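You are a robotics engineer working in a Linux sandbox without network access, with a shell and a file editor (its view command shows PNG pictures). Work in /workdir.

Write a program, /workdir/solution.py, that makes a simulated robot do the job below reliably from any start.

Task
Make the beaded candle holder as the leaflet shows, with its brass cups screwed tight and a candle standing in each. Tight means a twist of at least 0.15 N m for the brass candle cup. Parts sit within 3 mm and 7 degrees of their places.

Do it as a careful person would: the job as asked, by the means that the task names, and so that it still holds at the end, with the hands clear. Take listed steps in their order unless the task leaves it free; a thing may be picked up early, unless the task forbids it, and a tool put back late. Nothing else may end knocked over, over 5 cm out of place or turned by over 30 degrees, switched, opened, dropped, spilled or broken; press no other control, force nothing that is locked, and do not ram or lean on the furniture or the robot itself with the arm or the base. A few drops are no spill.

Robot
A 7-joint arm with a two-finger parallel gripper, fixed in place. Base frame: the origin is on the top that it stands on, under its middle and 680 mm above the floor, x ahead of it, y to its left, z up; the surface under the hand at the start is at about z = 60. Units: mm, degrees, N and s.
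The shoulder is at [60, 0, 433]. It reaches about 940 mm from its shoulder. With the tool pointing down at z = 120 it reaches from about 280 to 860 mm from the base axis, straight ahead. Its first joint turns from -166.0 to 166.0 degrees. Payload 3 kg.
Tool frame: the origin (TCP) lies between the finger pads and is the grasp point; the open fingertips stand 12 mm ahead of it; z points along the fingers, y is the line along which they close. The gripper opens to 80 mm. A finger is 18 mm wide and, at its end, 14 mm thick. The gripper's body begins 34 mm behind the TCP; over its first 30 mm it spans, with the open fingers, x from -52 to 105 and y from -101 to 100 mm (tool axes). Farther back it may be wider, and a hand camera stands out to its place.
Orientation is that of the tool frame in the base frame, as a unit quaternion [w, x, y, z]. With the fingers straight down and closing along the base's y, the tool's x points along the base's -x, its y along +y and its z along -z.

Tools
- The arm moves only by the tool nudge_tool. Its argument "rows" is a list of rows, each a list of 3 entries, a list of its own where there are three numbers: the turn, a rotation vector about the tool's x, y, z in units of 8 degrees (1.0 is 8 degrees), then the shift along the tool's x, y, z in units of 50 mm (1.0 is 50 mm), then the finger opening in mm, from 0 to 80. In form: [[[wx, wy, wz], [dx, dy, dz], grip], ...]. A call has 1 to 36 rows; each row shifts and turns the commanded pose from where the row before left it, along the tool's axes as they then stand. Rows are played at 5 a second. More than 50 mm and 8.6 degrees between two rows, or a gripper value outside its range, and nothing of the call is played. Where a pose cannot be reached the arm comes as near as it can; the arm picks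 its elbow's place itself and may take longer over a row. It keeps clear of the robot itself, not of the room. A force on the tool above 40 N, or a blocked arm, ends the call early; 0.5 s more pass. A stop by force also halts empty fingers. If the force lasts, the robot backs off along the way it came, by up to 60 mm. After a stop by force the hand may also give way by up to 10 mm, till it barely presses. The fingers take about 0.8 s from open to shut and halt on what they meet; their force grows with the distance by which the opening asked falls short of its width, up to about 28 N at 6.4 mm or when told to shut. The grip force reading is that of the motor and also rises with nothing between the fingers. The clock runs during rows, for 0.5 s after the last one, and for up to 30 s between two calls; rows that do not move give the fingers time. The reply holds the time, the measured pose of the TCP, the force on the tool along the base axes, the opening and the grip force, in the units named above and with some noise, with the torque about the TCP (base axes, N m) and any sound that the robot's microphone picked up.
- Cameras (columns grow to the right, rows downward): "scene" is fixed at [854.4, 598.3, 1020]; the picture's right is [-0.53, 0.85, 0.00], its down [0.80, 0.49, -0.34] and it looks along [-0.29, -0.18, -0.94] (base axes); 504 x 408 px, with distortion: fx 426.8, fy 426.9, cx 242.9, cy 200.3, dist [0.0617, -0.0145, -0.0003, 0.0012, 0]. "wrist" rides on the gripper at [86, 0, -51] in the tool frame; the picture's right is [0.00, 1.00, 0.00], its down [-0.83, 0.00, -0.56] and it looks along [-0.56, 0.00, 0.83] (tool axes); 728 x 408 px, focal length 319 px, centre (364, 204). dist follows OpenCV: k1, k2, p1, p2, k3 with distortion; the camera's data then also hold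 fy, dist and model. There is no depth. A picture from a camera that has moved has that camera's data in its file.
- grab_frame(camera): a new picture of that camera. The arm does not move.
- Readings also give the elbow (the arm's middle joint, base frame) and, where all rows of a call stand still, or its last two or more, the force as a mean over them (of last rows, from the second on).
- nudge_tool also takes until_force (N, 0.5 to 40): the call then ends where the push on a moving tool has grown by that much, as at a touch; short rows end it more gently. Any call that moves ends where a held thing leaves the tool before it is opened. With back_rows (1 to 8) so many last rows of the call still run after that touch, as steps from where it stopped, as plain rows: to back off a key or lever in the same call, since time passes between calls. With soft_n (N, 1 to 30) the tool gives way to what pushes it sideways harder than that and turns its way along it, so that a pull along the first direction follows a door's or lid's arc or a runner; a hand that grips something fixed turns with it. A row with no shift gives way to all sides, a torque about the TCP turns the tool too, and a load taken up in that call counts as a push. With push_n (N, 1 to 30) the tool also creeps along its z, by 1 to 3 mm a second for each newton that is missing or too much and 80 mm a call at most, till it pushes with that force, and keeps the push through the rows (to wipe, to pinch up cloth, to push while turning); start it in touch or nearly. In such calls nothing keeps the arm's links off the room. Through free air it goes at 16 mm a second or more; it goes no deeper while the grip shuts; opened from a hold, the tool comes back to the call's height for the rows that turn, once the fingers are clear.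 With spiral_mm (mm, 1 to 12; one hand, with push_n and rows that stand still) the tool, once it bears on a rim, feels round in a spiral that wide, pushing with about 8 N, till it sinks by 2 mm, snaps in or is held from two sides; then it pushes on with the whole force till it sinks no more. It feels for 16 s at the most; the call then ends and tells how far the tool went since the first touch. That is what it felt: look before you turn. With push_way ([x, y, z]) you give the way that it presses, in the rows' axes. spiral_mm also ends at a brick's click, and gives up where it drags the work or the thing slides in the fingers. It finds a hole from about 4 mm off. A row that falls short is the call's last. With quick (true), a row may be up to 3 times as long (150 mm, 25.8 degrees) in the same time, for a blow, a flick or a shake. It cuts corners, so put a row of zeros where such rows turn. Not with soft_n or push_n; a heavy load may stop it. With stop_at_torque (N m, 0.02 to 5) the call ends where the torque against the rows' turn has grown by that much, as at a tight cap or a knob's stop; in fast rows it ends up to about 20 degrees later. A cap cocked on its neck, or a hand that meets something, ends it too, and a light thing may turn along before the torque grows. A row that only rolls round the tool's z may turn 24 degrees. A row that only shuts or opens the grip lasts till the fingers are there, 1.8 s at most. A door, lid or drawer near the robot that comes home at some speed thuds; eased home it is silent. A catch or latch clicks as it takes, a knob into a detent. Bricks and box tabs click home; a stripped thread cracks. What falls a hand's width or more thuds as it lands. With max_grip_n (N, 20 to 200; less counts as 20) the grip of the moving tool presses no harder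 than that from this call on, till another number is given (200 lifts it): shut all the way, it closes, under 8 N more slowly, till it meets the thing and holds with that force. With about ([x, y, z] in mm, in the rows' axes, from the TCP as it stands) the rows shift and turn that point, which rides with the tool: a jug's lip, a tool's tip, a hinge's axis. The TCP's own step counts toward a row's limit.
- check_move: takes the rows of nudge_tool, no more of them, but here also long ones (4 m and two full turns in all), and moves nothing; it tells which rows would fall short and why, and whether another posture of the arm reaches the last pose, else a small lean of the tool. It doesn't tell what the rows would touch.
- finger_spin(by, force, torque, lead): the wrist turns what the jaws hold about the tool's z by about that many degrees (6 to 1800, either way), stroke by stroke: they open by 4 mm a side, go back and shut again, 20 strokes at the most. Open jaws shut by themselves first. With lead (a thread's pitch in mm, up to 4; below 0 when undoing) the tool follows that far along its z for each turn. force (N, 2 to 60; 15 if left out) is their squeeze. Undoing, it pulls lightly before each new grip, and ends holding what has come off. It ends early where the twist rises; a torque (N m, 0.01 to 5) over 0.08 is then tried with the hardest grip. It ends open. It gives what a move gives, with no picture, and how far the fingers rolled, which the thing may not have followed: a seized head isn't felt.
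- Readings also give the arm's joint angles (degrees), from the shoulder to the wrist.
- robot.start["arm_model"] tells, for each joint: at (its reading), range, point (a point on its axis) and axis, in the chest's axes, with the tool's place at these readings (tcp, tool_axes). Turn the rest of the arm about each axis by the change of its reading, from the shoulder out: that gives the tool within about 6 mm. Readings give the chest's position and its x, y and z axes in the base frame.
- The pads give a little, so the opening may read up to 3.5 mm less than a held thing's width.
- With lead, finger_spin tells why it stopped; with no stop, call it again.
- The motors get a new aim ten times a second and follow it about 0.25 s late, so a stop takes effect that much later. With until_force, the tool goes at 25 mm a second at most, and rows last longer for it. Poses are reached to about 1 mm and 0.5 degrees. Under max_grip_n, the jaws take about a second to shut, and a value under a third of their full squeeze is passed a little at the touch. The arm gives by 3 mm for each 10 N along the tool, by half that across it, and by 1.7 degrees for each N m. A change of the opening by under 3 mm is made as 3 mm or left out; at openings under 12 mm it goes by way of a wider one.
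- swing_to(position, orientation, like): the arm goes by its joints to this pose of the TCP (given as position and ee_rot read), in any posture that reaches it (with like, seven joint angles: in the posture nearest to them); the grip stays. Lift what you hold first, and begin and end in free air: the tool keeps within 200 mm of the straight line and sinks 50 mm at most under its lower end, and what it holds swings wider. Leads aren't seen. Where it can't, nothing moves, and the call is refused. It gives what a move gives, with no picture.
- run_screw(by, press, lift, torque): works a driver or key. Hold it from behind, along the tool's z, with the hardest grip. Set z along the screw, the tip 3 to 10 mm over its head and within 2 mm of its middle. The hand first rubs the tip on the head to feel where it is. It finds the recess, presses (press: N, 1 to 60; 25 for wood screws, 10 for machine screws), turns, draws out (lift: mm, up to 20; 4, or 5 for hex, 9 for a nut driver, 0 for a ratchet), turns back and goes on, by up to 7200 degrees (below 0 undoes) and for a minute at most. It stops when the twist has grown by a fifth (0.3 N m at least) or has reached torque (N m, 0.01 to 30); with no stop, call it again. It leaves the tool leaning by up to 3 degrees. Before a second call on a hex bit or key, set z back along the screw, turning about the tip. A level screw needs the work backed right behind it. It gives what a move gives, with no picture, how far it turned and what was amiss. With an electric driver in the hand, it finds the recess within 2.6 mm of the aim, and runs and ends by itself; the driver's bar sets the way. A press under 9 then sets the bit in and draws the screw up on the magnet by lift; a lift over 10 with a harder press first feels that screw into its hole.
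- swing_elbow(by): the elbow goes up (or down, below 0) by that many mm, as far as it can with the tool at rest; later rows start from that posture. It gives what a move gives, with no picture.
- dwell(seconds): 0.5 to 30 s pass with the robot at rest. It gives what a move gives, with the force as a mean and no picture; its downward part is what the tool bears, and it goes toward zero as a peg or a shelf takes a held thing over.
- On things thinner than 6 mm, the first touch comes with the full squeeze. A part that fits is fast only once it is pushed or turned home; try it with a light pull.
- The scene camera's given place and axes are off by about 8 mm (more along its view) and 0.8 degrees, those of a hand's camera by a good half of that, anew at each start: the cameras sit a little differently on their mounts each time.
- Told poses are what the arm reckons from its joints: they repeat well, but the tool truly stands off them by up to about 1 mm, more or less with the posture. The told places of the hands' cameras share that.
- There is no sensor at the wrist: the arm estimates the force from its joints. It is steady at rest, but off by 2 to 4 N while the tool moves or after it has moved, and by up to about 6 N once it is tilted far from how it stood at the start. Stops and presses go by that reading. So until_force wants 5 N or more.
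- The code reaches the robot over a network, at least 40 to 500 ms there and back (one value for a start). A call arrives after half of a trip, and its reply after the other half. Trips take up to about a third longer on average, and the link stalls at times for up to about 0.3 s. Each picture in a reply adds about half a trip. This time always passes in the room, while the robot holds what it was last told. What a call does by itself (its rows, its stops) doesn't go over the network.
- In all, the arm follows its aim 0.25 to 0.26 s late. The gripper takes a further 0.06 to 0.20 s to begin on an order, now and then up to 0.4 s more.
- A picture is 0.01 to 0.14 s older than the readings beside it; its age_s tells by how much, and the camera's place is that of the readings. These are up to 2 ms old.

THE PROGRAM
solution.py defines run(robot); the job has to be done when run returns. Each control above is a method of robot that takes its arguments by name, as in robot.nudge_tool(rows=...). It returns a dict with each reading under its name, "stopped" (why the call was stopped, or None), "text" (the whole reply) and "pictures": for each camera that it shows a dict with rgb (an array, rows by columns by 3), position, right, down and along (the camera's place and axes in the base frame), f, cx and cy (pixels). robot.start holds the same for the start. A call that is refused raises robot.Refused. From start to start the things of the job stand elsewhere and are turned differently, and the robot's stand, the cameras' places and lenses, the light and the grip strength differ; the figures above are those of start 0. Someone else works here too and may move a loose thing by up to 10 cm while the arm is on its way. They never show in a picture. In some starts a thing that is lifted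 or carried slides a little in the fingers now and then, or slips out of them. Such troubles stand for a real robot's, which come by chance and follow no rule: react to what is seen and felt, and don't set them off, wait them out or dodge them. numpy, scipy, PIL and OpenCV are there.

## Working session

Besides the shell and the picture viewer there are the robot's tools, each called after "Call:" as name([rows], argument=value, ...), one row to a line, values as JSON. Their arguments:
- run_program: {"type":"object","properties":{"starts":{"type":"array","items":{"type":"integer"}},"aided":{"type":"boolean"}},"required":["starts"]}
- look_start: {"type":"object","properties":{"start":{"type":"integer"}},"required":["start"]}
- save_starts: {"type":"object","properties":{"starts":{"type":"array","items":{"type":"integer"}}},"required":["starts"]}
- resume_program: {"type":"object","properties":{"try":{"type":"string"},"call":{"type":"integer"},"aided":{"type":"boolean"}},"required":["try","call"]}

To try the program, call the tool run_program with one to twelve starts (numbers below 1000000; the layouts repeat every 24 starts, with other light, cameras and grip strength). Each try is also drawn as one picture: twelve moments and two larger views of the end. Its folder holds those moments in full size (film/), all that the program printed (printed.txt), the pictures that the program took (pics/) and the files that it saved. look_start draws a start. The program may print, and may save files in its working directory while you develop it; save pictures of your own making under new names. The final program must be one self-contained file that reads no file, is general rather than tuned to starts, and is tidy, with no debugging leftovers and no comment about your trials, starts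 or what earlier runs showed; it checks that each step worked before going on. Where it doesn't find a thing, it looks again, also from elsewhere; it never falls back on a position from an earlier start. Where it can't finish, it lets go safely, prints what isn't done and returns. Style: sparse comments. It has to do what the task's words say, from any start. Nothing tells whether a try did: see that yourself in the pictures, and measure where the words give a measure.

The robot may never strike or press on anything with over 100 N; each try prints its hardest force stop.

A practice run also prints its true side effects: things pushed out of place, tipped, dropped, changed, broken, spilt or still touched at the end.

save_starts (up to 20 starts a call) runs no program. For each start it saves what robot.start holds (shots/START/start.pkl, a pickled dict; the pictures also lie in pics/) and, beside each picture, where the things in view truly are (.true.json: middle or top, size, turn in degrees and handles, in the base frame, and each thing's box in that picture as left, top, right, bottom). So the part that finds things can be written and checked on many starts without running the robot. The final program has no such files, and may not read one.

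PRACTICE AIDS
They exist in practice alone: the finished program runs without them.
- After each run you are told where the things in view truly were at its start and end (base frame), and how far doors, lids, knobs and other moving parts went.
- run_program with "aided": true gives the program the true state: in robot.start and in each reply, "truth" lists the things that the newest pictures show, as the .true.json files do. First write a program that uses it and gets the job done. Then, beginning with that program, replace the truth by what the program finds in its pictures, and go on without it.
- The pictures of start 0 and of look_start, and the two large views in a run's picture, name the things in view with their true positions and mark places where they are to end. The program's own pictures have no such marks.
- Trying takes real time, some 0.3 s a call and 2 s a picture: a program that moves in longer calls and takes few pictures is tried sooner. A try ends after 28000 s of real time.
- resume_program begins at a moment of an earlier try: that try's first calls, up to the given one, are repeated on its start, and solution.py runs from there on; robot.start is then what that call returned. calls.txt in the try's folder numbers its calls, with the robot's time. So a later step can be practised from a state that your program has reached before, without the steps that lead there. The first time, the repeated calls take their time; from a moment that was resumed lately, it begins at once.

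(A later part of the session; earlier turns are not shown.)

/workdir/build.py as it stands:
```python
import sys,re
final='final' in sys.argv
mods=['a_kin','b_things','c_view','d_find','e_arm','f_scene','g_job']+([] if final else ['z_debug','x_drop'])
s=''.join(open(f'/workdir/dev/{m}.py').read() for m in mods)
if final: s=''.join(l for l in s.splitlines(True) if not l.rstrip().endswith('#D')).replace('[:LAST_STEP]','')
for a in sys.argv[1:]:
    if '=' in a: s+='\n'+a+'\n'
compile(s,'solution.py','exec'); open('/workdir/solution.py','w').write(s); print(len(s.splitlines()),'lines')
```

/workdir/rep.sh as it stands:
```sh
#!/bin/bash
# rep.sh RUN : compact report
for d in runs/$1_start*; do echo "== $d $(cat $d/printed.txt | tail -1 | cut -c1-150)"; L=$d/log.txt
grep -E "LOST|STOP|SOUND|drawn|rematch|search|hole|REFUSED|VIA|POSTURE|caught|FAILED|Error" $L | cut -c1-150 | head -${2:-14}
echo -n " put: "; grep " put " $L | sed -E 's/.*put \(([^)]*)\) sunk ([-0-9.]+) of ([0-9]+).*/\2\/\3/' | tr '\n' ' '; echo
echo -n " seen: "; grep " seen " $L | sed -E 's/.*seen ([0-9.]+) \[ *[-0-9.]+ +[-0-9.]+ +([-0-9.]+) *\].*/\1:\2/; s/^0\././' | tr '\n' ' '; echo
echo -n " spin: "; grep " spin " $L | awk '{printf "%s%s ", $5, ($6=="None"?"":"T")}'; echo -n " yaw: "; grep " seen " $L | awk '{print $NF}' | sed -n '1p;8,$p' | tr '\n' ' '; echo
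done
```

```bash
cd /workdir; cat dev/g_job.py dev/z_debug.py dev/x_drop.py
```

```text
# ---------------------------------------------------------------- the job

class Lost(Trouble):
    """Something is not where it was thought to be; `spot` is where to look."""

    def __init__(self, message, spot):
        super().__init__(message)
        self.spot = np.array(spot)


class Job:
    def __init__(self, robot):
        self.arm, self.scene, self.held = Arm(robot), None, None
        self.drawn, self.turns = [], [0, 0, 0]
        camera = robot.start["pictures"]["scene"]
        eye, along = np.array(camera["position"]), np.array(camera["along"])
        self.spot = eye - along * eye[2] / along[2]

    def survey(self):
        arm, views = self.arm, []
        arm.slide(np.r_[arm.place[:2], max(arm.place[2], SHOULDER[2])])
        for stations in ([(-20, 540), (0, 430), (0, 620), (20, 540)], [(45, 500), (10, 330), (-10, 330), (-45, 500)],
                         [(-70, 500), (-30, 660), (30, 660), (70, 500)]):
            for side, radius in stations:
                bearing = heading(self.spot - SHOULDER) + side
                place, rot = SHOULDER + turn(2, bearing) @ (radius, 0, 0), facing(bearing + 180, -34)
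                joints = solve_joints(place, rot)
                if joints is not None and arm.swing(joints):
                    views.append(arm.look())
            pixels = np.concatenate([view.rgb[view.blind == 0] for view in views])
            arm.lens.white = np.median(pixels[pixels[:, 2] >= np.percentile(pixels[:, 2], 93)], axis=0)
            try:
                self.scene = scene = Scene(views, self.spot)
                break
            except Trouble:
                continue
        else:
            raise Trouble("the kit was not found")
        scene.refine(views)
        bearing = heading(scene.base.place - SHOULDER)
        for yaw, tilt in [(180, -30), (180, 0), (110, -10), (60, 0), (0, 10), (0, -25), (-70, 0)]:
            views += self.view_of(scene.base.place, 300, [(bearing + yaw, tilt)])
        scene.refine(views)
        scene.map_clutter(views)
        log("survey", len(views), "table %.1f" % scene.table, arm.lens.mount, "shows %.2f" % min(shows(views, b, scene.bodies()) for b in scene.parts))  #D

    def view_of(self, point, distance, postures):
        """A picture of a point, in a list, from the first of the (yaw, tilt) postures that has room."""
        room, boxes, lens = Room(self.scene), self.boxes(), self.arm.lens
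        for yaw, tilt in postures:
            rot = facing(yaw, tilt)
            place = point - rot @ (lens.eye + distance * lens.axes[:, 2])
            joints = solve_joints(place, rot)
            if joints is not None and room.gap(joints, boxes) > 20 and self.travel(place, rot):
                return [self.arm.look(self.held)]
        return []

    def views_round(self, point, distance, tilt):
        """Pictures of a point from up to three sides."""
        point, bearing, views = np.r_[point[:2], self.scene.table + 20], heading(point - SHOULDER), []
        for side in (180, 60, -60):
            postures = [(bearing + side + more, tilt + lean) for lean in (0, -15, 15, -30) for more in (0, 25, -25)]
            views += self.view_of(point, distance, postures) or self.view_of(point, distance + 80, postures)
        return views

    def review(self, spot, kind, rod):
        """Looks round a spot, and from higher up and at other spots while a part is missing."""
        scene = self.scene
        for point, distance in [(spot, 330), (spot, 480)] + [(flat.place, 480) for flat in [scene.base] + scene.boards]:
            views = self.views_round(point, distance, -15)
            if views:
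                scene.update(views, kind, rod)
            if not any(self.needs(part.kind) for part in scene.missing):
                return

    def needs(self, kind):
        placed = [part.kind for stack in self.scene.stacks for part in stack]
        return placed.count(kind) < [step[0] for step in STEPS].count(kind)

    def boxes(self):
        return hand_boxes(max(self.arm.width, self.arm.opening), self.held.skin() if self.held else None)

    def travel(self, place, rot):
        """Up, across and down, by way of open space if need be; tells whether there was a way."""
        arm, room, boxes = self.arm, Room(self.scene), self.boxes()
        goal, high = solve_joints(place, rot), SHOULDER + turn(2, heading(place - SHOULDER)) @ (480, 0, 0)
        if goal is None:
            return False
        if not self.cross(room, goal, boxes):
            log("   VIA")  #D
            vias = (solve_joints(high, facing(yaw_tilt(axes)[0])) for axes in (rot, arm.rot))
            if not any(via is not None and self.cross(room, via, boxes) and self.cross(room, goal, boxes) for via in vias):
                return False
        log("  travel", place, "yaw %.0f tilt %.0f" % yaw_tilt(rot), "height %.0f" % (arm.place[2] - self.scene.table), goal)  #D
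        if np.linalg.norm(arm.aim[0] - place) > 1:
            self.check(arm.slide(place, step=25))
        return True

    def cross(self, room, goal, boxes):
        """Brings the arm to a posture, or to one above it; tells whether there was a way."""
        arm = self.arm
        route = room.route(arm.joints, goal, boxes)
        if route is None:
            return False
        shift = tool_pose(route[0])[0] - tool_pose(arm.joints)[0]
        if np.linalg.norm(shift) > 2:
            self.check(arm.slide(arm.aim[0] + shift, step=25))
        arrived = arm.swing(route[1])
        if arrived is not None:
            self.check(arrived)
        return bool(arrived)

    def approach(self, place, rot):
        arm = self.arm
        if level_distance(place, arm.place) < 10 and np.linalg.norm(to_rotvec(arm.rot.T @ rot)) < 30:
            self.check(arm.slide(np.r_[arm.aim[0][:2], place[2]]) and arm.slide(place, rot))
        elif not self.travel(place, rot):
            self.scene.shunned.append((place, rot))
            raise Lost("there is no clear way", place)

    def check(self, arrived=True):
        arm = self.arm
        if self.held and arm.width < 9:
            part, self.held = from_frame(self.held, arm.place, arm.rot), None
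            self.scene.missing.append(part)
            raise Lost(f"the {part.kind.name} slipped out", part.place)
        if not arrived:
            raise Lost(f"the arm fell short ({arm.stopped})", arm.place)

    def inspect(self, part):
        """Finds out from close by how a part that has strayed is lying."""
        scene = self.scene
        views = self.views_round(part.middle, 210, 10 if part.kind is BALL else -5)
        scene.parts.remove(part)
        found = scene.search(views, part.kind, [part.middle]) if views else part
        if not found:
            scene.missing.append(part)
            raise Lost(f"the {part.kind.name} is not in its place", part.middle)
        scene.parts.append(found)

    def choose(self, kind, rod):
        """A stray part if it can be had; else the farthest that is easy to take, or else the easiest."""
        scene, plans = self.scene, []
        for part in [part for part in scene.parts if part.kind is kind and part.strayed]:
            self.inspect(part)
        parts = [part for part in scene.parts if part.kind is kind]
        for part in sorted(parts, key=lambda part: (not part.strayed, -level_distance(part.place, SHOULDER))):
            plans.append((plan_grasp(scene, Room(scene, part), part, rod), part))
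            if plans[-1][0].cost < (np.inf if part.strayed else 2.5):
                break
        if not plans:
            raise Lost(f"no {kind.name} was found", scene.base.place)
        grasp, part = min(plans, key=lambda plan: plan[0].cost)
        log(" choose cost %.1f" % grasp.cost, "ROUGH" * bool(grasp.rough))  #D
        if grasp.cost == np.inf:
            self.push(part)
        part.place, part.rot = grasp.part.place, grasp.part.rot
        return grasp._replace(part=part)

    def push(self, part):
        """Pushes a part out of a spot where the fingers can't get round it."""
        arm, scene = self.arm, self.scene
        start, shift, rot = plan_push(scene, Room(scene, part), part)
        if start is None:
            raise Lost(f"the hand has no room at the {part.kind.name}", part.middle)
        arm.grip(0)
        self.approach(start + HOVER * UP, rot)
        scene.shunned.append((start, rot))
        if arm.slide(start, step=5, until_force=10):
            arm.slide(start + shift, step=4, until_force=10)
            arm.slide(arm.aim[0] - 4 * unit(shift))
        log(" PUSH", start, shift, arm.place - start)  #D
        scene.parts.remove(part)
        scene.missing.append(part)
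        raise Lost(f"the {part.kind.name} had to be pushed clear", part.middle + shift)

    def take(self, kind, rod):
        arm, scene = self.arm, self.scene
        _, place, rot, opening, part, rough = self.choose(kind, rod)
        arm.opening = opening
        self.approach(place + HOVER * UP, rot)
        arm.grip(opening)
        views, thought = [arm.look()], part.middle
        if not scene.follow(views, [part]):
            raise Lost(f"the {kind.name} is not in its place", thought)
        log(" pre", part.middle - thought, "shows %.2f" % shows(views, part, scene.bodies()), true_offset(part), "drift", LAST["drift"])  #D
        place = place + part.middle - thought
        reached = arm.slide(place + 35 * UP) and arm.slide(place, step=5, until_force=12)
        if reached:
            arm.grip(0)
        log(" grip", arm.width, arm.place - place)  #D
        if not reached or (arm.width < 9 if rough else abs(arm.width - kind.width) > 4.5):
            arm.grip(opening)
            scene.shunned.append((place, rot))
            raise Lost(f"the {kind.name} was not caught", thought)
        boards = [board for board in scene.boards if part in scene.load_of(board) and part.upright]
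        scene.parts.remove(part)
        self.held = in_frame(part, arm.place, arm.rot)
        self.held.place[1] -= self.held.middle[1]
        for board in boards:
            self.draw_nearer(board, part)
        self.check(arm.rise(40, step=10))
        for board in set(boards) & set(self.drawn):
            scene.follow([arm.look(self.held)], [board] + scene.load_of(board))
        if rough:
            self.set_aside([yaw_tilt(rot)[1]])

    def draw_nearer(self, board, handle):
        """Slides a board towards the robot, by a part on its peg, if a part on it can't be reached."""
        scene, way = self.scene, unit((board.place - handle.place) * (1, 1, 0))
        load = scene.load_of(board)
        for part in load:
            gain = way @ unit((SHOULDER - part.place) * (1, 1, 0))
            if board not in self.drawn and abs(gain) > 0.7 and self.needs(part.kind) and stranded(scene, part):
                self.drawn.append(board)
                start = self.arm.place
                self.arm.slide(self.arm.aim[0] + 35 * np.sign(gain) * way, step=3, until_force=15)
                log(" drawn", self.arm.place - start, self.arm.stopped)  #D
                for body in [board] + load:
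                    body.place = body.place + (self.arm.place - start) * (1, 1, 0)

    def set_aside(self, tilts=range(-45, 26, 5)):
        """Puts the held part down on free table, to be taken afresh."""
        arm, scene = self.arm, self.scene
        place, rot = plan_aside(scene, Room(scene), self.held, arm.place, tilts)
        if place is None:
            raise Trouble(f"there is no room to put the {self.held.kind.name} down")
        self.approach(place + 20 * UP, rot)
        arm.slide(place - UP, step=2.5, until_force=8)
        self.check()
        part, self.held = from_frame(self.held, arm.place, arm.rot), None
        arm.grip(part.kind.width + 14)
        scene.missing.append(part)
        raise Lost(f"the {part.kind.name} had to be put down", part.place)

    def aim_at(self, rod, rot):
        """Holds the part over its rod and measures both in one picture; gives the part's axis."""
        arm, scene, kind = self.arm, self.scene, self.held.kind
        gap = 8 + kind.radius * np.tan(np.radians(np.clip(31 - yaw_tilt(rot)[1], 0, 60)))
        place = scene.mouth(kind, rod) + gap * UP - rot @ self.held.place
        self.approach(place, rot)
        views = [arm.look()]
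        self.check()
        part, holder = from_frame(self.held, arm.place, arm.rot), [body.copy() for body in scene.holder()]
        others, (x, y, z) = holder + scene.boards + scene.parts + [part], arm.rot.T
        was = part.copy()  #D
        groups = [Loose(holder, np.diag([5, 5, 0.7]), [3 * UP]),
                  Loose([part], [2 * x, 0.7 * y, 2 * z], [4 * y, x, z] + [20 * part.rot[:, 2]] * (not kind.round))]
        fit(views, groups, others, (16, 10, 6, 3, 2))
        sure = [shows(views, body, others) for body in (holder[0], part)]
        log(" aim base", holder[0].place - scene.base.place, "part", (part.middle - was.middle) @ arm.rot, to_rotvec(part.rot @ was.rot.T) @ arm.rot, "shows", np.array(sure) * 10, "w", arm.width, "drift", LAST["drift"], true_offset(part))  #D
        if sure[0] < 0.4:
            raise Lost("the base is not in its place", scene.base.place)
        for body, fitted in zip(scene.holder(), holder):
            body.place, body.rot = np.r_[fitted.place[:2], body.place[2]], fitted.rot
        self.held = in_frame(part, arm.place, arm.rot)
        return scene.mouth(kind, rod) + (holder[0].place[2] - scene.table) * UP

    def put(self, rod):
        arm, scene, kind = self.arm, self.scene, self.held.kind
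        cost, rot = plan_setting(scene, Room(scene), self.held, rod)
        for ahead, aside in [(0, 0), (0, 0), (1.2, 0), (-1.2, 0), (0, 1.2), (0, -1.2), (2.4, 0), (-2.4, 0)]:
            if cost == np.inf:
                break
            mouth = self.aim_at(rod, rot)
            rot = upending(arm.rot @ self.held.rot[:, 2]) @ arm.rot
            place = mouth + turn(2, yaw_tilt(rot)[0]) @ (ahead, aside, 0) - rot @ self.held.place
            arm.settle(place + 4 * UP, rot)
            self.check()
            depth = self.free_depth(place, rot, rod)
            off = arm.place - place  #D
            arm.slide(arm.aim[0] - (depth + 4) * UP, step=2.5, until_force=10)
            self.check()
            sunk = place[2] - arm.place[2]
            log(" put", (ahead, aside), "sunk %.1f of %.1f" % (sunk, depth), off[:2], (arm.place - place)[:2], (arm.stopped or "")[:7], "F", LAST["reply"]["contact_force"])  #D
            if sunk > 0.45 * entry(kind) or kind is CUP and self.caught():
                return
        self.set_aside()

    def caught(self):
        """Tries the held cup with a slight lift: whether its thread has taken hold and the base comes along."""
        arm, holder = self.arm, self.scene.holder()
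        low, tops = arm.aim[0], []
        for lift in (0, 5):
            arm.slide(low + lift * UP, step=2.5)
            trial = [body.copy() for body in holder if level_distance(body.place, arm.place) < 30]
            fit([arm.look(self.held)], [Loose(trial, np.diag([0.5, 0.5, 4]))], trial + holder[:1], (10, 6, 3, 2))
            tops.append(trial[0].place[2])
        log(" caught?", tops[1] - tops[0])  #D
        return tops[1] - tops[0] > 2 and arm.slide(low, step=2.5)

    def free_depth(self, place, rot, rod):
        """How far the hand may follow a part down from the mouth."""
        scene, kind = self.scene, self.held.kind
        if kind in (CUP, CANDLE):
            return entry(kind) + 5
        room, boxes = Room(scene), hand_boxes(kind.width + 10)
        depth, seat = entry(kind), (scene.mouth(kind, rod) - scene.seat(kind, rod))[2]
        while depth + 3 < seat and all(hand_gap(place - (depth + 2) * UP, rot, boxes, points) > 2
                                       for points in (room.tall, room.flat)):
            depth += 2
        return depth

    def add(self, kind, rod):
        arm, scene = self.arm, self.scene
        if not self.held:
            self.take(kind, rod)
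        self.put(rod)
        part, self.held = from_frame(self.held, arm.place, arm.rot), None
        arm.grip(kind.width + 10)
        scene.stack(part, rod)
        self.turns[rod] = 0
        arm.rise(45, step=15)

    def excess(self, rod):
        """Checks that the top part of a rod is there; tells by how much it stands too high."""
        arm, scene, part = self.arm, self.scene, self.scene.stacks[rod][-1]
        sure, found = 0, None
        for close in (True, False):
            views = [arm.look()] if close else self.views_round(part.place, 330, -15)
            if views and scene.follow(views, scene.holder()):
                sure, found = scene.top(views, rod)
                log(" seen %.2f" % sure, found and found.place - part.place, found and true_offset(found), "base yaw %.1f" % heading(scene.base.rot[:, 0]))  #D
            elif not close:
                raise Lost("the base is not in its place", scene.base.place)
            if sure > 0.45:
                part.place, part.rot = np.r_[found.place[:2], part.place[2]], found.rot
                return found.place[2] - part.place[2]
        scene.missing.append(scene.unstack(rod))
        raise Lost(f"the {part.kind.name} is not on its rod", part.place)

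    def reach_round(self, rod, lift):
        """Brings the open fingers, upright, round the top part of a rod, which stands too high by lift."""
        arm, part = self.arm, self.scene.stacks[rod][-1]
        room, opening = Room(self.scene, part), part.kind.width + 14
        place, yaw = part.place + (part.kind.grip + lift) * UP, yaw_tilt(arm.rot)[0]
        cost, rot = min(((room.cost(place, facing(yaw + side), opening) + abs(side) / 90, facing(yaw + side))
                         for side in range(-180, 180, 15)), key=first)
        if cost == np.inf:
            raise Trouble(f"the hand has no room at the {part.kind.name}")
        arm.grip(opening)
        self.approach(place + 45 * UP, rot)
        self.check(arm.slide(place, step=5, until_force=12))
        arm.settle(place)

    def tighten(self, rod):
        """Screws down the cup between the fingers; tells whether it got tight."""
        was_tight = False
        while self.turns[rod] < 2 * THREAD:
            angle, tight = self.arm.screw(int(np.clip(360 * (THREAD + 0.3 - self.turns[rod]), 150, 1100)), TWIST)
            self.turns[rod] += max(angle, 30) / 360
            if tight and (was_tight or self.turns[rod] > THREAD - 0.7):
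                return True
            was_tight = tight
        return False

    def secure(self, rod):
        """Sees the top part of a rod home: a cup is screwed tight, anything else is pushed down if it sticks."""
        arm, kind = self.arm, self.scene.stacks[rod][-1].kind
        fast = kind is not CUP
        for _ in range(4):
            lift = self.excess(rod)
            if fast and lift < 2.5:
                return
            self.reach_round(rod, max(0, THREAD - self.turns[rod] if kind is CUP else lift))
            if kind is CUP:
                fast = self.tighten(rod)
            else:
                arm.grip(0)
                arm.slide(arm.aim[0] - (lift + 6) * UP, step=2.5, until_force=18)
                arm.grip(kind.width + 10)
            arm.rise(45, step=15)
        raise Trouble(f"the {kind.name} does not go home")

    def persist(self, kind, rod):
        lost, level = None, len(self.scene.stacks[rod])
        for _ in range(10):
            try:
                if lost:
                    self.arm.rise(50, step=15)
                    if not self.held:
                        self.arm.grip(80)
                    self.review(lost.spot, kind, rod)
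                if len(self.scene.stacks[rod]) == level:
                    self.add(kind, rod)
                return self.secure(rod)
            except Lost as trouble:
                lost = trouble
                log("LOST", lost)  #D
        raise lost

    def verify(self):
        """A last look round the holder."""
        scene = self.scene
        views = self.views_round(scene.base.place, 400, -20)
        if views:
            scene.follow(views, scene.holder())
        for part in (part for stack in scene.stacks for part in stack if views):
            sure = all_show(views, [part], scene.bodies())
            log(" final", part.kind.name, sure and round(sure, 2)) if sure is None or sure < 0.5 else 0  #D
            if sure is not None and sure < 0.2:
                raise Trouble(f"a {part.kind.name} does not show in its place")

    def let_go(self):
        arm = self.arm
        with suppress(Trouble):
            if self.held:
                self.set_aside()
        if self.held:
            arm.slide(np.r_[arm.place[:2], self.scene.table], step=5, until_force=8)
        arm.grip(arm.width + 14)
        arm.rise(80, step=15)


def run(robot):
    job, steps = Job(robot), STEPS[:LAST_STEP]
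    try:
        job.survey()
        while steps:
            log(steps[0][0].name, steps[0][1])  #D
            job.persist(*steps[0])
            steps = steps[1:]
        job.arm.rise(60)
        job.verify()
        print("Done: all beads are on, the cups are tight and the candles stand in them.")
    except (Trouble, robot.Refused) as trouble:
        with suppress(robot.Refused):
            job.let_go()
        print(f"Stopped: {trouble}. Not done:",
              ", ".join(f"{kind.name} on rod {rod + 1}" for kind, rod in steps) or "the last check")
    except Exception:  #D
        import traceback  #D
        log("FAILED", traceback.format_exc())  #D
        print("FAILED", traceback.format_exc()[-200:])  #D


import pickle, time
np.set_printoptions(precision=1, suppress=True, linewidth=200)
LAST = {"n": 0, "truth": [], "t0": time.time()}
LAST_STEP = 14


def log(*a):
    with open("log.txt", "a") as f:
        print("%4.0f p%-3d" % (LAST["reply"]["clock"], LAST["n"]), *a, file=f)


def note_reply(arm, reply):
    LAST["reply"] = reply
    if reply.get("stopped") and "as much as" not in reply["stopped"] and "twist" not in reply["stopped"]:
        log("   STOP", reply["stopped"], arm.place, arm.width)
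    if reply.get("sound"):
        log("   SOUND", reply["sound"])


def note_picture(arm, reply):
    picture, LAST["truth"] = reply["pictures"]["wrist"], reply.get("truth") or []
    LAST["n"] += 1
    pic = {k: v for k, v in picture.items() if k != "rgb"}
    cv2.imwrite("v%03d.png" % LAST["n"], np.asarray(picture["rgb"])[..., ::-1])
    pickle.dump({"pic": pic, "p": arm.place, "R": arm.rot, "w": arm.width, "truth": LAST["truth"],
                 "mount": arm.lens.mount.copy(), "white": arm.lens.white}, open("v%03d.pkl" % LAST["n"], "wb"))


def true_offset(body):
    near = [t for t in LAST["truth"] if body.kind.name.split()[-1 if body.kind in (CUP,) else 0] in t["name"]]
    if not near:
        return ""
    t = min(near, key=lambda t: np.linalg.norm(body.middle - t["centre"]))
    return "true %s tilt %s" % (t["centre"] - body.middle, t["tilt"])


def install_drops(chance, kinds=None, spin=False):
    take, rng, count = Job.take, np.random.default_rng(int(time.time() * 1000) % 100000), {}

    def dropping(self, kind, rod):
        take(self, kind, rod)
        key = kind, rod, len(self.scene.stacks[rod])
        if key in count or rng.random() > chance or (kinds and kind not in kinds):
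            return
        count[key], arm = 1, self.arm
        goal = self.scene.mouth(kind, rod)
        place = arm.place + max(0, rng.uniform(-0.6, 0.5)) * (goal - arm.place) + rng.normal(0, 6, 3)
        rot = arm.rot @ turn(1, rng.uniform(-8, 8))
        for height in np.arange(rng.uniform(55, 110), 300, 15):
            place[2] = self.scene.table + height + kind.grip - 15
            q = solve_joints(place, rot)
            if q is not None and Room(self.scene).gap(q, self.boxes()) > 24 and self.travel(place, rot):
                break
        else:
            return
        way = rng.normal(0, 0.15, 3) * (1, 1, 0)
        arm.moved(arm.robot.nudge_tool(rows=[[[0, 0, 0], (way @ arm.rot).tolist(), g] for g in (kind.width + 14, kind.width + 14)]), arm.place, arm.rot)
        arm.aim = arm.place, arm.rot
        log("DROP", kind.name, arm.place)
        arm.grip(0)
        self.check()
    Job.take = dropping
    if not spin:
        Job.secure = lambda self, rod: self.excess(rod) if self.scene.stacks[rod][-1].kind is not CUP else skip(self, rod)

    def skip(self, rod):
        if self.excess(rod):
            self.scene.stacks[rod][-1].place[2] += 4.5
```

```bash
cd /workdir; python3 build.py; tail -3 solution.py; df -h /workdir | tail -1; du -sh runs
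```

```text
1613 lines
    def skip(self, rod):
        if self.excess(rod):
            self.scene.stacks[rod][-1].place[2] += 4.5
/dev/vda        252G  4.2G   77G   6% /
2.7G	runs
```

Call:
run_program(starts=[48,50,51,69,70,57], aided=true)

```text
start 48: the program ran to its end; ended at 917 s after 440 calls; force stops 0; side effects: none; picture: runs/034_start48/film.png
truly, at the start (base frame, mm): teal drum bead middle [705.0, 233.0, 80.0], turned 138.0 degrees; pink saucer bead middle [855.0, 291.0, 76.0], turned 138.0 degrees; wooden ball bead middle [753.0, 286.0, 83.0], turned 138.0 degrees; yellow faceted bead middle [710.0, 131.0, 79.0], turned 138.0 degrees; green saucer bead middle [395.0, 441.0, 76.0], turned 150.0 degrees; wooden ball bead middle [758.0, 184.0, 83.0], turned 138.0 degrees; teal drum bead middle [807.0, 237.0, 80.0], turned 138.0 degrees; pink saucer bead middle [802.0, 339.0, 76.0], turned 138.0 degrees; beeswax candle middle [442.0, 664.0, 111.0], turned 150.0 degrees; beeswax candle middle [406.0, 602.0, 111.0], turned 150.0 degrees; beeswax candle middle [369.0, 540.0, 111.0], turned 150.0 degrees; brass candle cup middle [504.0, 628.0, 85.0], turned 60.0 degrees; brass candle cup middle [468.0, 566.0, 85.0], turned 60.0 degrees; brass candle cup middle [432.0, 504.0, 85.0], turned 60.0 degrees; candle holder leaflet middle [398.0, 163.0, 193.0], turned 135.0 degrees; orange faceted bead middle [333.0, 478.0, 79.0], turned 150.0 degrees
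truly, at the end (base frame, mm): pink saucer bead middle [528.0, 419.0, 115.0], turned 147.0 degrees; wooden ball bead middle [583.0, 363.0, 98.0], turned -22.0 degrees; green saucer bead middle [582.0, 363.0, 143.0], turned -99.0 degrees; wooden ball bead middle [583.0, 363.0, 166.0], turned -33.0 degrees; teal drum bead middle [638.0, 308.0, 95.0], turned -143.0 degrees; pink saucer bead middle [637.0, 308.0, 115.0], turned -48.0 degrees; beeswax candle middle [637.0, 308.0, 179.0], turned -100.0 degrees; beeswax candle middle [528.0, 419.0, 179.0], turned 20.0 degrees; beeswax candle middle [583.0, 363.0, 237.0], turned 155.0 degrees; brass candle cup middle [638.0, 308.0, 140.0], turned -63.0 degrees; brass candle cup middle [528.0, 419.0, 140.0], turned 81.0 degrees; brass candle cup middle [583.0, 363.0, 198.0], turned 113.0 degrees; terrazzo candle base middle [583.0, 363.0, 124.0], turned 135.0 degrees; candle holder leaflet middle [398.0, 163.0, 193.0], turned 135.0 degrees; purple drum bead middle [656.0, 179.0, 80.0], turned 138.0 degrees; orange faceted bead middle [333.0, 478.0, 79.0], turned 150.0 degrees
Done: all beads are on, the cups are tight and the candles stand in them.

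start 50: the program ran to its end; ended at 1016 s after 485 calls; force stops 0; side effects: none; picture: runs/034_start50/film.png
truly, at the start (base frame, mm): teal drum bead middle [735.0, 217.0, 80.0], turned 129.0 degrees; pink saucer bead middle [892.0, 253.0, 76.0], turned 129.0 degrees; wooden ball bead middle [791.0, 263.0, 83.0], turned 129.0 degrees; yellow faceted bead middle [726.0, 116.0, 79.0], turned 129.0 degrees; green saucer bead middle [397.0, 456.0, 76.0], turned 143.0 degrees; wooden ball bead middle [781.0, 162.0, 83.0], turned 129.0 degrees; teal drum bead middle [837.0, 207.0, 80.0], turned 129.0 degrees; pink saucer bead middle [847.0, 309.0, 76.0], turned 129.0 degrees; beeswax candle middle [469.0, 672.0, 111.0], turned 143.0 degrees; beeswax candle middle [426.0, 615.0, 111.0], turned 143.0 degrees; beeswax candle middle [383.0, 557.0, 111.0], turned 143.0 degrees; brass candle cup middle [527.0, 629.0, 85.0], turned 53.0 degrees; brass candle cup middle [484.0, 571.0, 85.0], turned 53.0 degrees; brass candle cup middle [440.0, 514.0, 85.0], turned 53.0 degrees
truly, at the end (base frame, mm): pink saucer bead middle [528.0, 419.0, 115.0], turned 3.0 degrees; wooden ball bead middle [582.0, 364.0, 98.0], turned -152.0 degrees; green saucer bead middle [583.0, 364.0, 143.0], turned 170.0 degrees; wooden ball bead middle [583.0, 364.0, 166.0], turned 148.0 degrees; teal drum bead middle [637.0, 309.0, 95.0], turned -61.0 degrees; pink saucer bead middle [638.0, 309.0, 115.0], turned -38.0 degrees; beeswax candle middle [638.0, 309.0, 179.0], turned 83.0 degrees; beeswax candle middle [527.0, 419.0, 179.0], turned -107.0 degrees; beeswax candle middle [583.0, 364.0, 237.0], turned 36.0 degrees; brass candle cup middle [638.0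, 309.0, 140.0], turned 15.0 degrees; brass candle cup middle [527.0, 419.0, 140.0], turned -83.0 degrees; brass candle cup middle [583.0, 364.0, 198.0], turned 103.0 degrees; terrazzo candle base middle [583.0, 364.0, 124.0], turned 135.0 degrees; candle holder leaflet middle [334.0, 241.0, 193.0], turned 135.0 degrees; purple drum bead middle [646.0, 177.0, 80.0], turned 128.0 degrees; orange faceted bead middle [340.0, 499.0, 79.0], turned 143.0 degrees
Done: all beads are on, the cups are tight and the candles stand in them.

start 51: the program ran to its end; ended at 956 s after 435 calls; force stops 0; side effects: none; picture: runs/034_start51/film.png
truly, at the start (base frame, mm): teal drum bead middle [389.0, 330.0, 20.0], turned 2.0 degrees; pink saucer bead middle [322.0, 183.0, 16.0], turned 2.0 degrees; wooden ball bead middle [391.0, 258.0, 23.0], turned 2.0 degrees; yellow faceted bead middle [314.0, 399.0, 19.0], turned 2.0 degrees; green saucer bead middle [815.0, 302.0, 16.0], turned -10.0 degrees; wooden ball bead middle [317.0, 327.0, 23.0], turned 2.0 degrees; teal drum bead middle [319.0, 255.0, 20.0], turned 2.0 degrees; pink saucer bead middle [394.0, 186.0, 16.0], turned 2.0 degrees; beeswax candle middle [849.0, 77.0, 51.0], turned -10.0 degrees; beeswax candle middle [861.0, 148.0, 51.0], turned -10.0 degrees; beeswax candle middle [874.0, 219.0, 51.0], turned -10.0 degrees; brass candle cup middle [778.0, 89.0, 25.0], turned -100.0 degrees; brass candle cup middle [790.0, 160.0, 25.0], turned -100.0 degrees; brass candle cup middle [803.0, 231.0, 25.0], turned -100.0 degrees; brass thumb nut middle [203.0, 306.0, 12.0], turned -90.0 degrees; black stop bar middle [178.0, 364.0, 9.0], turned 90.0 degrees
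truly, at the end (base frame, mm): pink saucer bead middle [672.0, 279.0, 55.0], turned -179.0 degrees; wooden ball bead middle [595.0, 280.0, 38.0], turned -7.0 degrees; green saucer bead middle [595.0, 280.0, 83.0], turned 174.0 degrees; wooden ball bead middle [594.0, 280.0, 106.0], turned -18.0 degrees; teal drum bead middle [672.0, 279.0, 35.0], turned 92.0 degrees; pink saucer bead middle [517.0, 280.0, 55.0], turned 67.0 degrees; beeswax candle middle [594.0, 279.0, 177.0], turned -159.0 degrees; beeswax candle middle [516.0, 280.0, 119.0], turned 170.0 degrees; beeswax candle middle [672.0, 279.0, 119.0], turned -170.0 degrees; brass candle cup middle [594.0, 279.0, 138.0], turned 51.0 degrees; brass candle cup middle [672.0, 279.0, 80.0], turned 111.0 degrees; brass candle cup middle [516.0, 280.0, 80.0], turned -1.0 degrees; terrazzo candle base middle [594.0, 279.0, 64.0], turned 0.0 degrees; candle holder leaflet middle [697.0, 485.0, 133.0], turned -8.0 degrees; purple drum bead middle [386.0, 401.0, 20.0], turned 2.0 degrees; bead board middle [354.0, 292.0, 7.0], turned 2.0 degrees
Done: all beads are on, the cups are tight and the candles stand in them.

start 69: the program ran to its end; ended at 1017 s after 486 calls; force stops 0; side effects: none; picture: runs/034_start69/film.png
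truly, at the start (base frame, mm): teal drum bead middle [723.0, 216.0, 80.0], turned 132.0 degrees; pink saucer bead middle [878.0, 260.0, 76.0], turned 132.0 degrees; wooden ball bead middle [776.0, 265.0, 83.0], turned 132.0 degrees; yellow faceted bead middle [718.0, 114.0, 79.0], turned 132.0 degrees; green saucer bead middle [329.0, 452.0, 76.0], turned 128.0 degrees; wooden ball bead middle [772.0, 163.0, 83.0], turned 132.0 degrees; teal drum bead middle [825.0, 211.0, 80.0], turned 132.0 degrees; pink saucer bead middle [829.0, 313.0, 76.0], turned 132.0 degrees; beeswax candle middle [456.0, 641.0, 111.0], turned 128.0 degrees; beeswax candle middle [399.0, 597.0, 111.0], turned 128.0 degrees; beeswax candle middle [342.0, 553.0, 111.0], turned 128.0 degrees; brass candle cup middle [500.0, 584.0, 85.0], turned 38.0 degrees; brass candle cup middle [443.0, 540.0, 85.0], turned 38.0 degrees; brass candle cup middle [386.0, 496.0, 85.0], turned 38.0 degrees; candle holder leaflet middle [389.0, 170.0, 193.0], turned 135.0 degrees; purple drum bead middle [670.0, 167.0, 80.0], turned 132.0 degrees
truly, at the end (base frame, mm): pink saucer bead middle [528.0, 418.0, 115.0], turned -10.0 degrees; wooden ball bead middle [583.0, 362.0, 98.0], turned -12.0 degrees; green saucer bead middle [582.0, 364.0, 143.0], turned -138.0 degrees; wooden ball bead middle [583.0, 363.0, 166.0], turned -128.0 degrees; teal drum bead middle [637.0, 308.0, 95.0], turned -58.0 degrees; pink saucer bead middle [637.0, 308.0, 115.0], turned -42.0 degrees; beeswax candle middle [637.0, 308.0, 179.0], turned 137.0 degrees; beeswax candle middle [528.0, 418.0, 179.0], turned -108.0 degrees; beeswax candle middle [582.0, 363.0, 237.0], turned 82.0 degrees; brass candle cup middle [638.0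, 308.0, 140.0], turned -55.0 degrees; brass candle cup middle [528.0, 419.0, 140.0], turned -86.0 degrees; brass candle cup middle [583.0, 363.0, 198.0], turned 60.0 degrees; terrazzo candle base middle [583.0, 363.0, 124.0], turned 135.0 degrees; candle holder leaflet middle [389.0, 170.0, 193.0], turned 135.0 degrees; purple drum bead middle [670.0, 167.0, 80.0], turned 132.0 degrees; candle board middle [393.0, 547.0, 72.0], turned 128.0 degrees
Done: all beads are on, the cups are tight and the candles stand in them.

start 70: the program ran to its end; ended at 1137 s after 478 calls; force stops 0; side effects: none; picture: runs/034_start70/film.png
truly, at the start (base frame, mm): teal drum bead middle [735.0, 232.0, 80.0], turned 120.0 degrees; pink saucer bead middle [896.0, 242.0, 76.0], turned 120.0 degrees; wooden ball bead middle [797.0, 268.0, 83.0], turned 120.0 degrees; yellow faceted bead middle [709.0, 134.0, 79.0], turned 120.0 degrees; green saucer bead middle [389.0, 461.0, 76.0], turned 146.0 degrees; wooden ball bead middle [771.0, 170.0, 83.0], turned 120.0 degrees; teal drum bead middle [833.0, 206.0, 80.0], turned 120.0 degrees; pink saucer bead middle [859.0, 304.0, 76.0], turned 120.0 degrees; beeswax candle middle [452.0, 679.0, 111.0], turned 146.0 degrees; beeswax candle middle [411.0, 620.0, 111.0], turned 146.0 degrees; beeswax candle middle [371.0, 561.0, 111.0], turned 146.0 degrees; brass candle cup middle [512.0, 639.0, 85.0], turned 56.0 degrees; brass candle cup middle [471.0, 579.0, 85.0], turned 56.0 degrees; brass candle cup middle [430.0, 520.0, 85.0], turned 56.0 degrees; candle holder leaflet middle [396.0, 172.0, 193.0], turned 136.0 degrees; purple drum bead middle [673.0, 196.0, 80.0], turned 120.0 degrees
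truly, at the end (base frame, mm): teal drum bead middle [529.0, 419.0, 95.0], turned 69.0 degrees; pink saucer bead middle [528.0, 418.0, 115.0], turned -5.0 degrees; wooden ball bead middle [584.0, 363.0, 98.0], turned -51.0 degrees; yellow faceted bead middle [583.0, 364.0, 124.0], turned -71.0 degrees; green saucer bead middle [583.0, 364.0, 143.0], turned 74.0 degrees; wooden ball bead middle [583.0, 363.0, 166.0], turned 138.0 degrees; teal drum bead middle [639.0, 308.0, 95.0], turned -61.0 degrees; pink saucer bead middle [638.0, 308.0, 115.0], turned -47.0 degrees; beeswax candle middle [638.0, 308.0, 179.0], turned -39.0 degrees; beeswax candle middle [529.0, 419.0, 179.0], turned -59.0 degrees; beeswax candle middle [584.0, 363.0, 237.0], turned -19.0 degrees; brass candle cup middle [638.0, 308.0, 140.0], turned -161.0 degrees; brass candle cup middle [528.0, 419.0, 140.0], turned -88.0 degrees; brass candle cup middle [583.0, 363.0, 198.0], turned 124.0 degrees; terrazzo candle base middle [583.0, 363.0, 124.0], turned 135.0 degrees; candle holder leaflet middle [396.0, 172.0, 193.0], turned 136.0 degrees
Done: all beads are on, the cups are tight and the candles stand in them.

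start 57: the program ran to its end; ended at 1022 s after 447 calls; force stops 0; side effects: none; picture: runs/034_start57/film.png
truly, at the start (base frame, mm): teal drum bead middle [363.0, 270.0, 20.0], turned -9.0 degrees; wooden ball bead middle [352.0, 198.0, 23.0], turned -9.0 degrees; yellow faceted bead middle [302.0, 352.0, 19.0], turned -9.0 degrees; green saucer bead middle [762.0, 292.0, 16.0], turned -4.0 degrees; wooden ball bead middle [292.0, 280.0, 23.0], turned -9.0 degrees; teal drum bead middle [281.0, 209.0, 20.0], turned -9.0 degrees; pink saucer bead middle [341.0, 127.0, 16.0], turned -9.0 degrees; beeswax candle middle [817.0, 71.0, 51.0], turned -4.0 degrees; beeswax candle middle [822.0, 143.0, 51.0], turned -4.0 degrees; beeswax candle middle [828.0, 215.0, 51.0], turned -4.0 degrees; brass candle cup middle [745.0, 77.0, 25.0], turned -94.0 degrees; brass candle cup middle [750.0, 148.0, 25.0], turned -94.0 degrees; brass candle cup middle [756.0, 220.0, 25.0], turned -94.0 degrees; terrazzo candle base middle [545.0, 230.0, 64.0], turned 0.0 degrees; bead board middle [322.0, 239.0, 7.0], turned -9.0 degrees
truly, at the end (base frame, mm): pink saucer bead middle [622.0, 229.0, 55.0], turned -20.0 degrees; wooden ball bead middle [544.0, 230.0, 106.0], turned 174.0 degrees; green saucer bead middle [544.0, 230.0, 83.0], turned 155.0 degrees; wooden ball bead middle [544.0, 229.0, 38.0], turned 163.0 degrees; teal drum bead middle [622.0, 229.0, 35.0], turned -34.0 degrees; pink saucer bead middle [467.0, 230.0, 55.0], turned 174.0 degrees; beeswax candle middle [545.0, 229.0, 177.0], turned -174.0 degrees; beeswax candle middle [623.0, 229.0, 119.0], turned 1.0 degrees; beeswax candle middle [467.0, 230.0, 119.0], turned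 -5.0 degrees; brass candle cup middle [545.0, 229.0, 138.0], turned -136.0 degrees; brass candle cup middle [623.0, 229.0, 80.0], turned 104.0 degrees; brass candle cup middle [467.0, 230.0, 80.0], turned -55.0 degrees; terrazzo candle base middle [545.0, 229.0, 64.0], turned 0.0 degrees; candle holder leaflet middle [545.0, 505.0, 133.0], turned 0.0 degrees; purple drum bead middle [374.0, 341.0, 20.0], turned -9.0 degrees; bead board middle [322.0, 239.0, 7.0], turned -9.0 degrees
Done: all beads are on, the cups are tight and the candles stand in them.
```

```bash
cd /workdir; ./rep.sh 034 14
```

```text
== runs/034_start48 Done: all beads are on, the cups are tight and the candles stand in them.
 put: 41.3/42 41.5/42 47.6/48 19.8/20 19.7/20 41.3/42 41.5/42 33.3/34 1.6/7 2.3/7 2.3/7 19.6/25 20.1/25 19.9/25 
 seen: 1.00:-0.5 1.00:-0.9 .92:0. .97:-0.5 1.00:-0.2 .94:-1.6 .90:-0.1 .76:-0.3 .65:3.8 .87:0.2 .96:4.7 1.00:0.5 1.00:4.6 .93:0.2 .80:0.6 .91:0.7 .95:0.5 
 spin: 1070.0 364.0T 1100.0 370.0T 1100.0 473.0T  yaw: 135.1 135.1 135.1 134.7 134.6 134.7 134.7 134.7 134.8 134.7 134.7 
== runs/034_start50 Done: all beads are on, the cups are tight and the candles stand in them.
  88 p12   drawn [-34.8   3.6   0.1] None
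 901 p61     STOP stopped in row 4: the held thing left the tool; the commanded pose is now the measured one [382.7 555.5 174.9] 0.0
 901 p61  LOST the candle slipped out
 930 p64     search candle 10 best 0.75 [382.3 555.8 110.7] [ 0.   0.1 10. ] true [0.7 1.2 0.3] tilt 0
 959 p67     search candle 1 best 0.76 [382.7 556.1 110.5] [-0.  0. 10.] true [0.3 0.9 0.5] tilt 0
 put: 44.6/44 43.6/44 47.1/46 19.7/20 19.3/20 42.3/42 41.0/42 34.0/34 2.4/7 1.9/7 1.8/7 19.8/25 19.6/25 19.9/25 
 seen: .97:0. 1.00:-0.2 .96:-0.4 .99:-0.5 1.00:-0. 1.00:-1.1 .95:-0.1 .83:-0.3 .99:4.4 .83:-0.3 .98:5. .87:0.1 .96:4.5 .92:1. .91:0.1 .87:0.3 .91:0.3 
 spin: 1100.0 328.0T 1000.0 441.0T 1100.0 367.0T  yaw: 134.9 134.9 134.9 134.8 134.8 135.1 135.0 135.3 135.2 135.2 135.2 
== runs/034_start51 Done: all beads are on, the cups are tight and the candles stand in them.
 put: 43.8/44 42.3/42 47.4/48 19.8/20 20.2/20 42.2/42 45.2/46 34.1/34 2.0/7 2.1/7 2.5/7 19.8/25 20.1/25 20.4/25 
 seen: 1.00:-0.5 1.00:-0.9 .77:0.3 1.00:-0. .99:-0.2 .93:-0.9 1.00:-0.1 .85:-0.7 1.00:4.5 1.00:0.4 .92:4.4 1.00:0.5 .90:4.7 .94:0.4 .86:0.1 .93:0. .93:-0.2 
 spin: 1070.0 388.0T 1100.0 366.0T 1100.0 408.0T  yaw: 0.0 -0.1 -0.2 0.2 0.2 -0.3 -0.1 -0.2 -0.3 -0.2 -0.5 
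== runs/034_start57 Done: all beads are on, the cups are tight and the candles stand in them.
 put: 43.8/44 44.0/44 46.0/46 20.9/20 21.3/20 42.3/42 40.8/42 33.5/34 2.2/7 2.3/7 2.1/7 19.8/25 20.7/25 20.6/25 
 seen: 1.00:-0.9 1.00:-0. .87:-0. 1.00:-0.1 .99:-0.4 .89:-1. .93:-0.2 .97:-0.2 .98:4.7 1.00:0.7 .92:4.4 1.00:1.2 .96:4.5 1.00:0.4 .93:0.4 .94:0.2 .80:0.4 
 spin: 1020.0 504.0T 1100.0 375.0T 1030.0 417.0T  yaw: 0.0 0.0 0.1 0.1 0.3 -0.4 -0.1 -0.3 -0.3 -0.1 -0.3 
== runs/034_start69 Done: all beads are on, the cups are tight and the candles stand in them.
 325 p33     STOP the held thing left the tool; the commanded pose is now the measured one [744.  218.1 142.3] 0.0
 325 p33  LOST the wooden bead slipped out
 344 p36     search wooden bead 10 best 0.98 [750.8 187.2  84.5] [ 0.  0. 10.] true [ 0.2 -0.2 -0.5] tilt 116
 344 p36     hole 0.26 [-1.5  8.5  5. ]
 372 p39     search wooden bead 1 best 0.98 [750.9 187.   84.7] [ 0.  0. 10.] true [ 0.1  0.  -0.7] tilt 116
 372 p39     hole 0.95 [-1.2  9.   4.2]
 398 p41  LOST the base is not in its place
 put: 44.1/44 41.6/42 46.8/48 20.1/20 20.8/20 41.4/42 42.4/42 33.5/34 1.9/7 2.3/7 1.9/7 20.0/25 19.8/25 20.2/25 
 seen: .99:-0.5 1.00:-0.3 1.00:-1.2 1.00:-0.4 1.00:-0.3 .86:-0.9 .94:-0.4 .83:-0.6 .79:3.5 .88:-0.1 .99:4.3 .89:0.3 .80:4.6 .82:-0.1 .92:0.6 .94:0.1 .94:0.4 
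 spin: 1090.0 542.0T 1000.0 462.0T 1100.0 322.0T  yaw: 134.9 135.1 134.9 134.7 134.6 134.7 134.8 134.8 134.7 134.9 134.6 
== runs/034_start70 Done: all beads are on, the cups are tight and the candles stand in them.
 108 p12   drawn [-33.4   9.7   0.1] None
 830 p55   caught? 0.30623947555785946
 put: 2.1/42 41.7/42 41.1/42 45.5/46 20.2/20 20.5/20 41.2/42 41.3/42 33.6/34 2.5/7 2.1/7 0.7/7 2.2/7 19.9/25 20.5/25 20.2/25 
 seen: 1.00:0.3 .99:0. .98:-0.1 1.00:-0.5 1.00:0. .96:0.4 .94:0.2 .81:-0.7 .97:3.4 .94:0.4 .98:4.4 .85:-0.3 .99:4.4 .98:0.5 .87:0.4 .82:0.7 .97:0.3 
 spin: 980.0 514.0T 1000.0 440.0T 1100.0 430.0T  yaw: 135.2 134.8 135.2 134.7 134.9 134.9 134.5 134.7 134.7 134.7 134.6 
```

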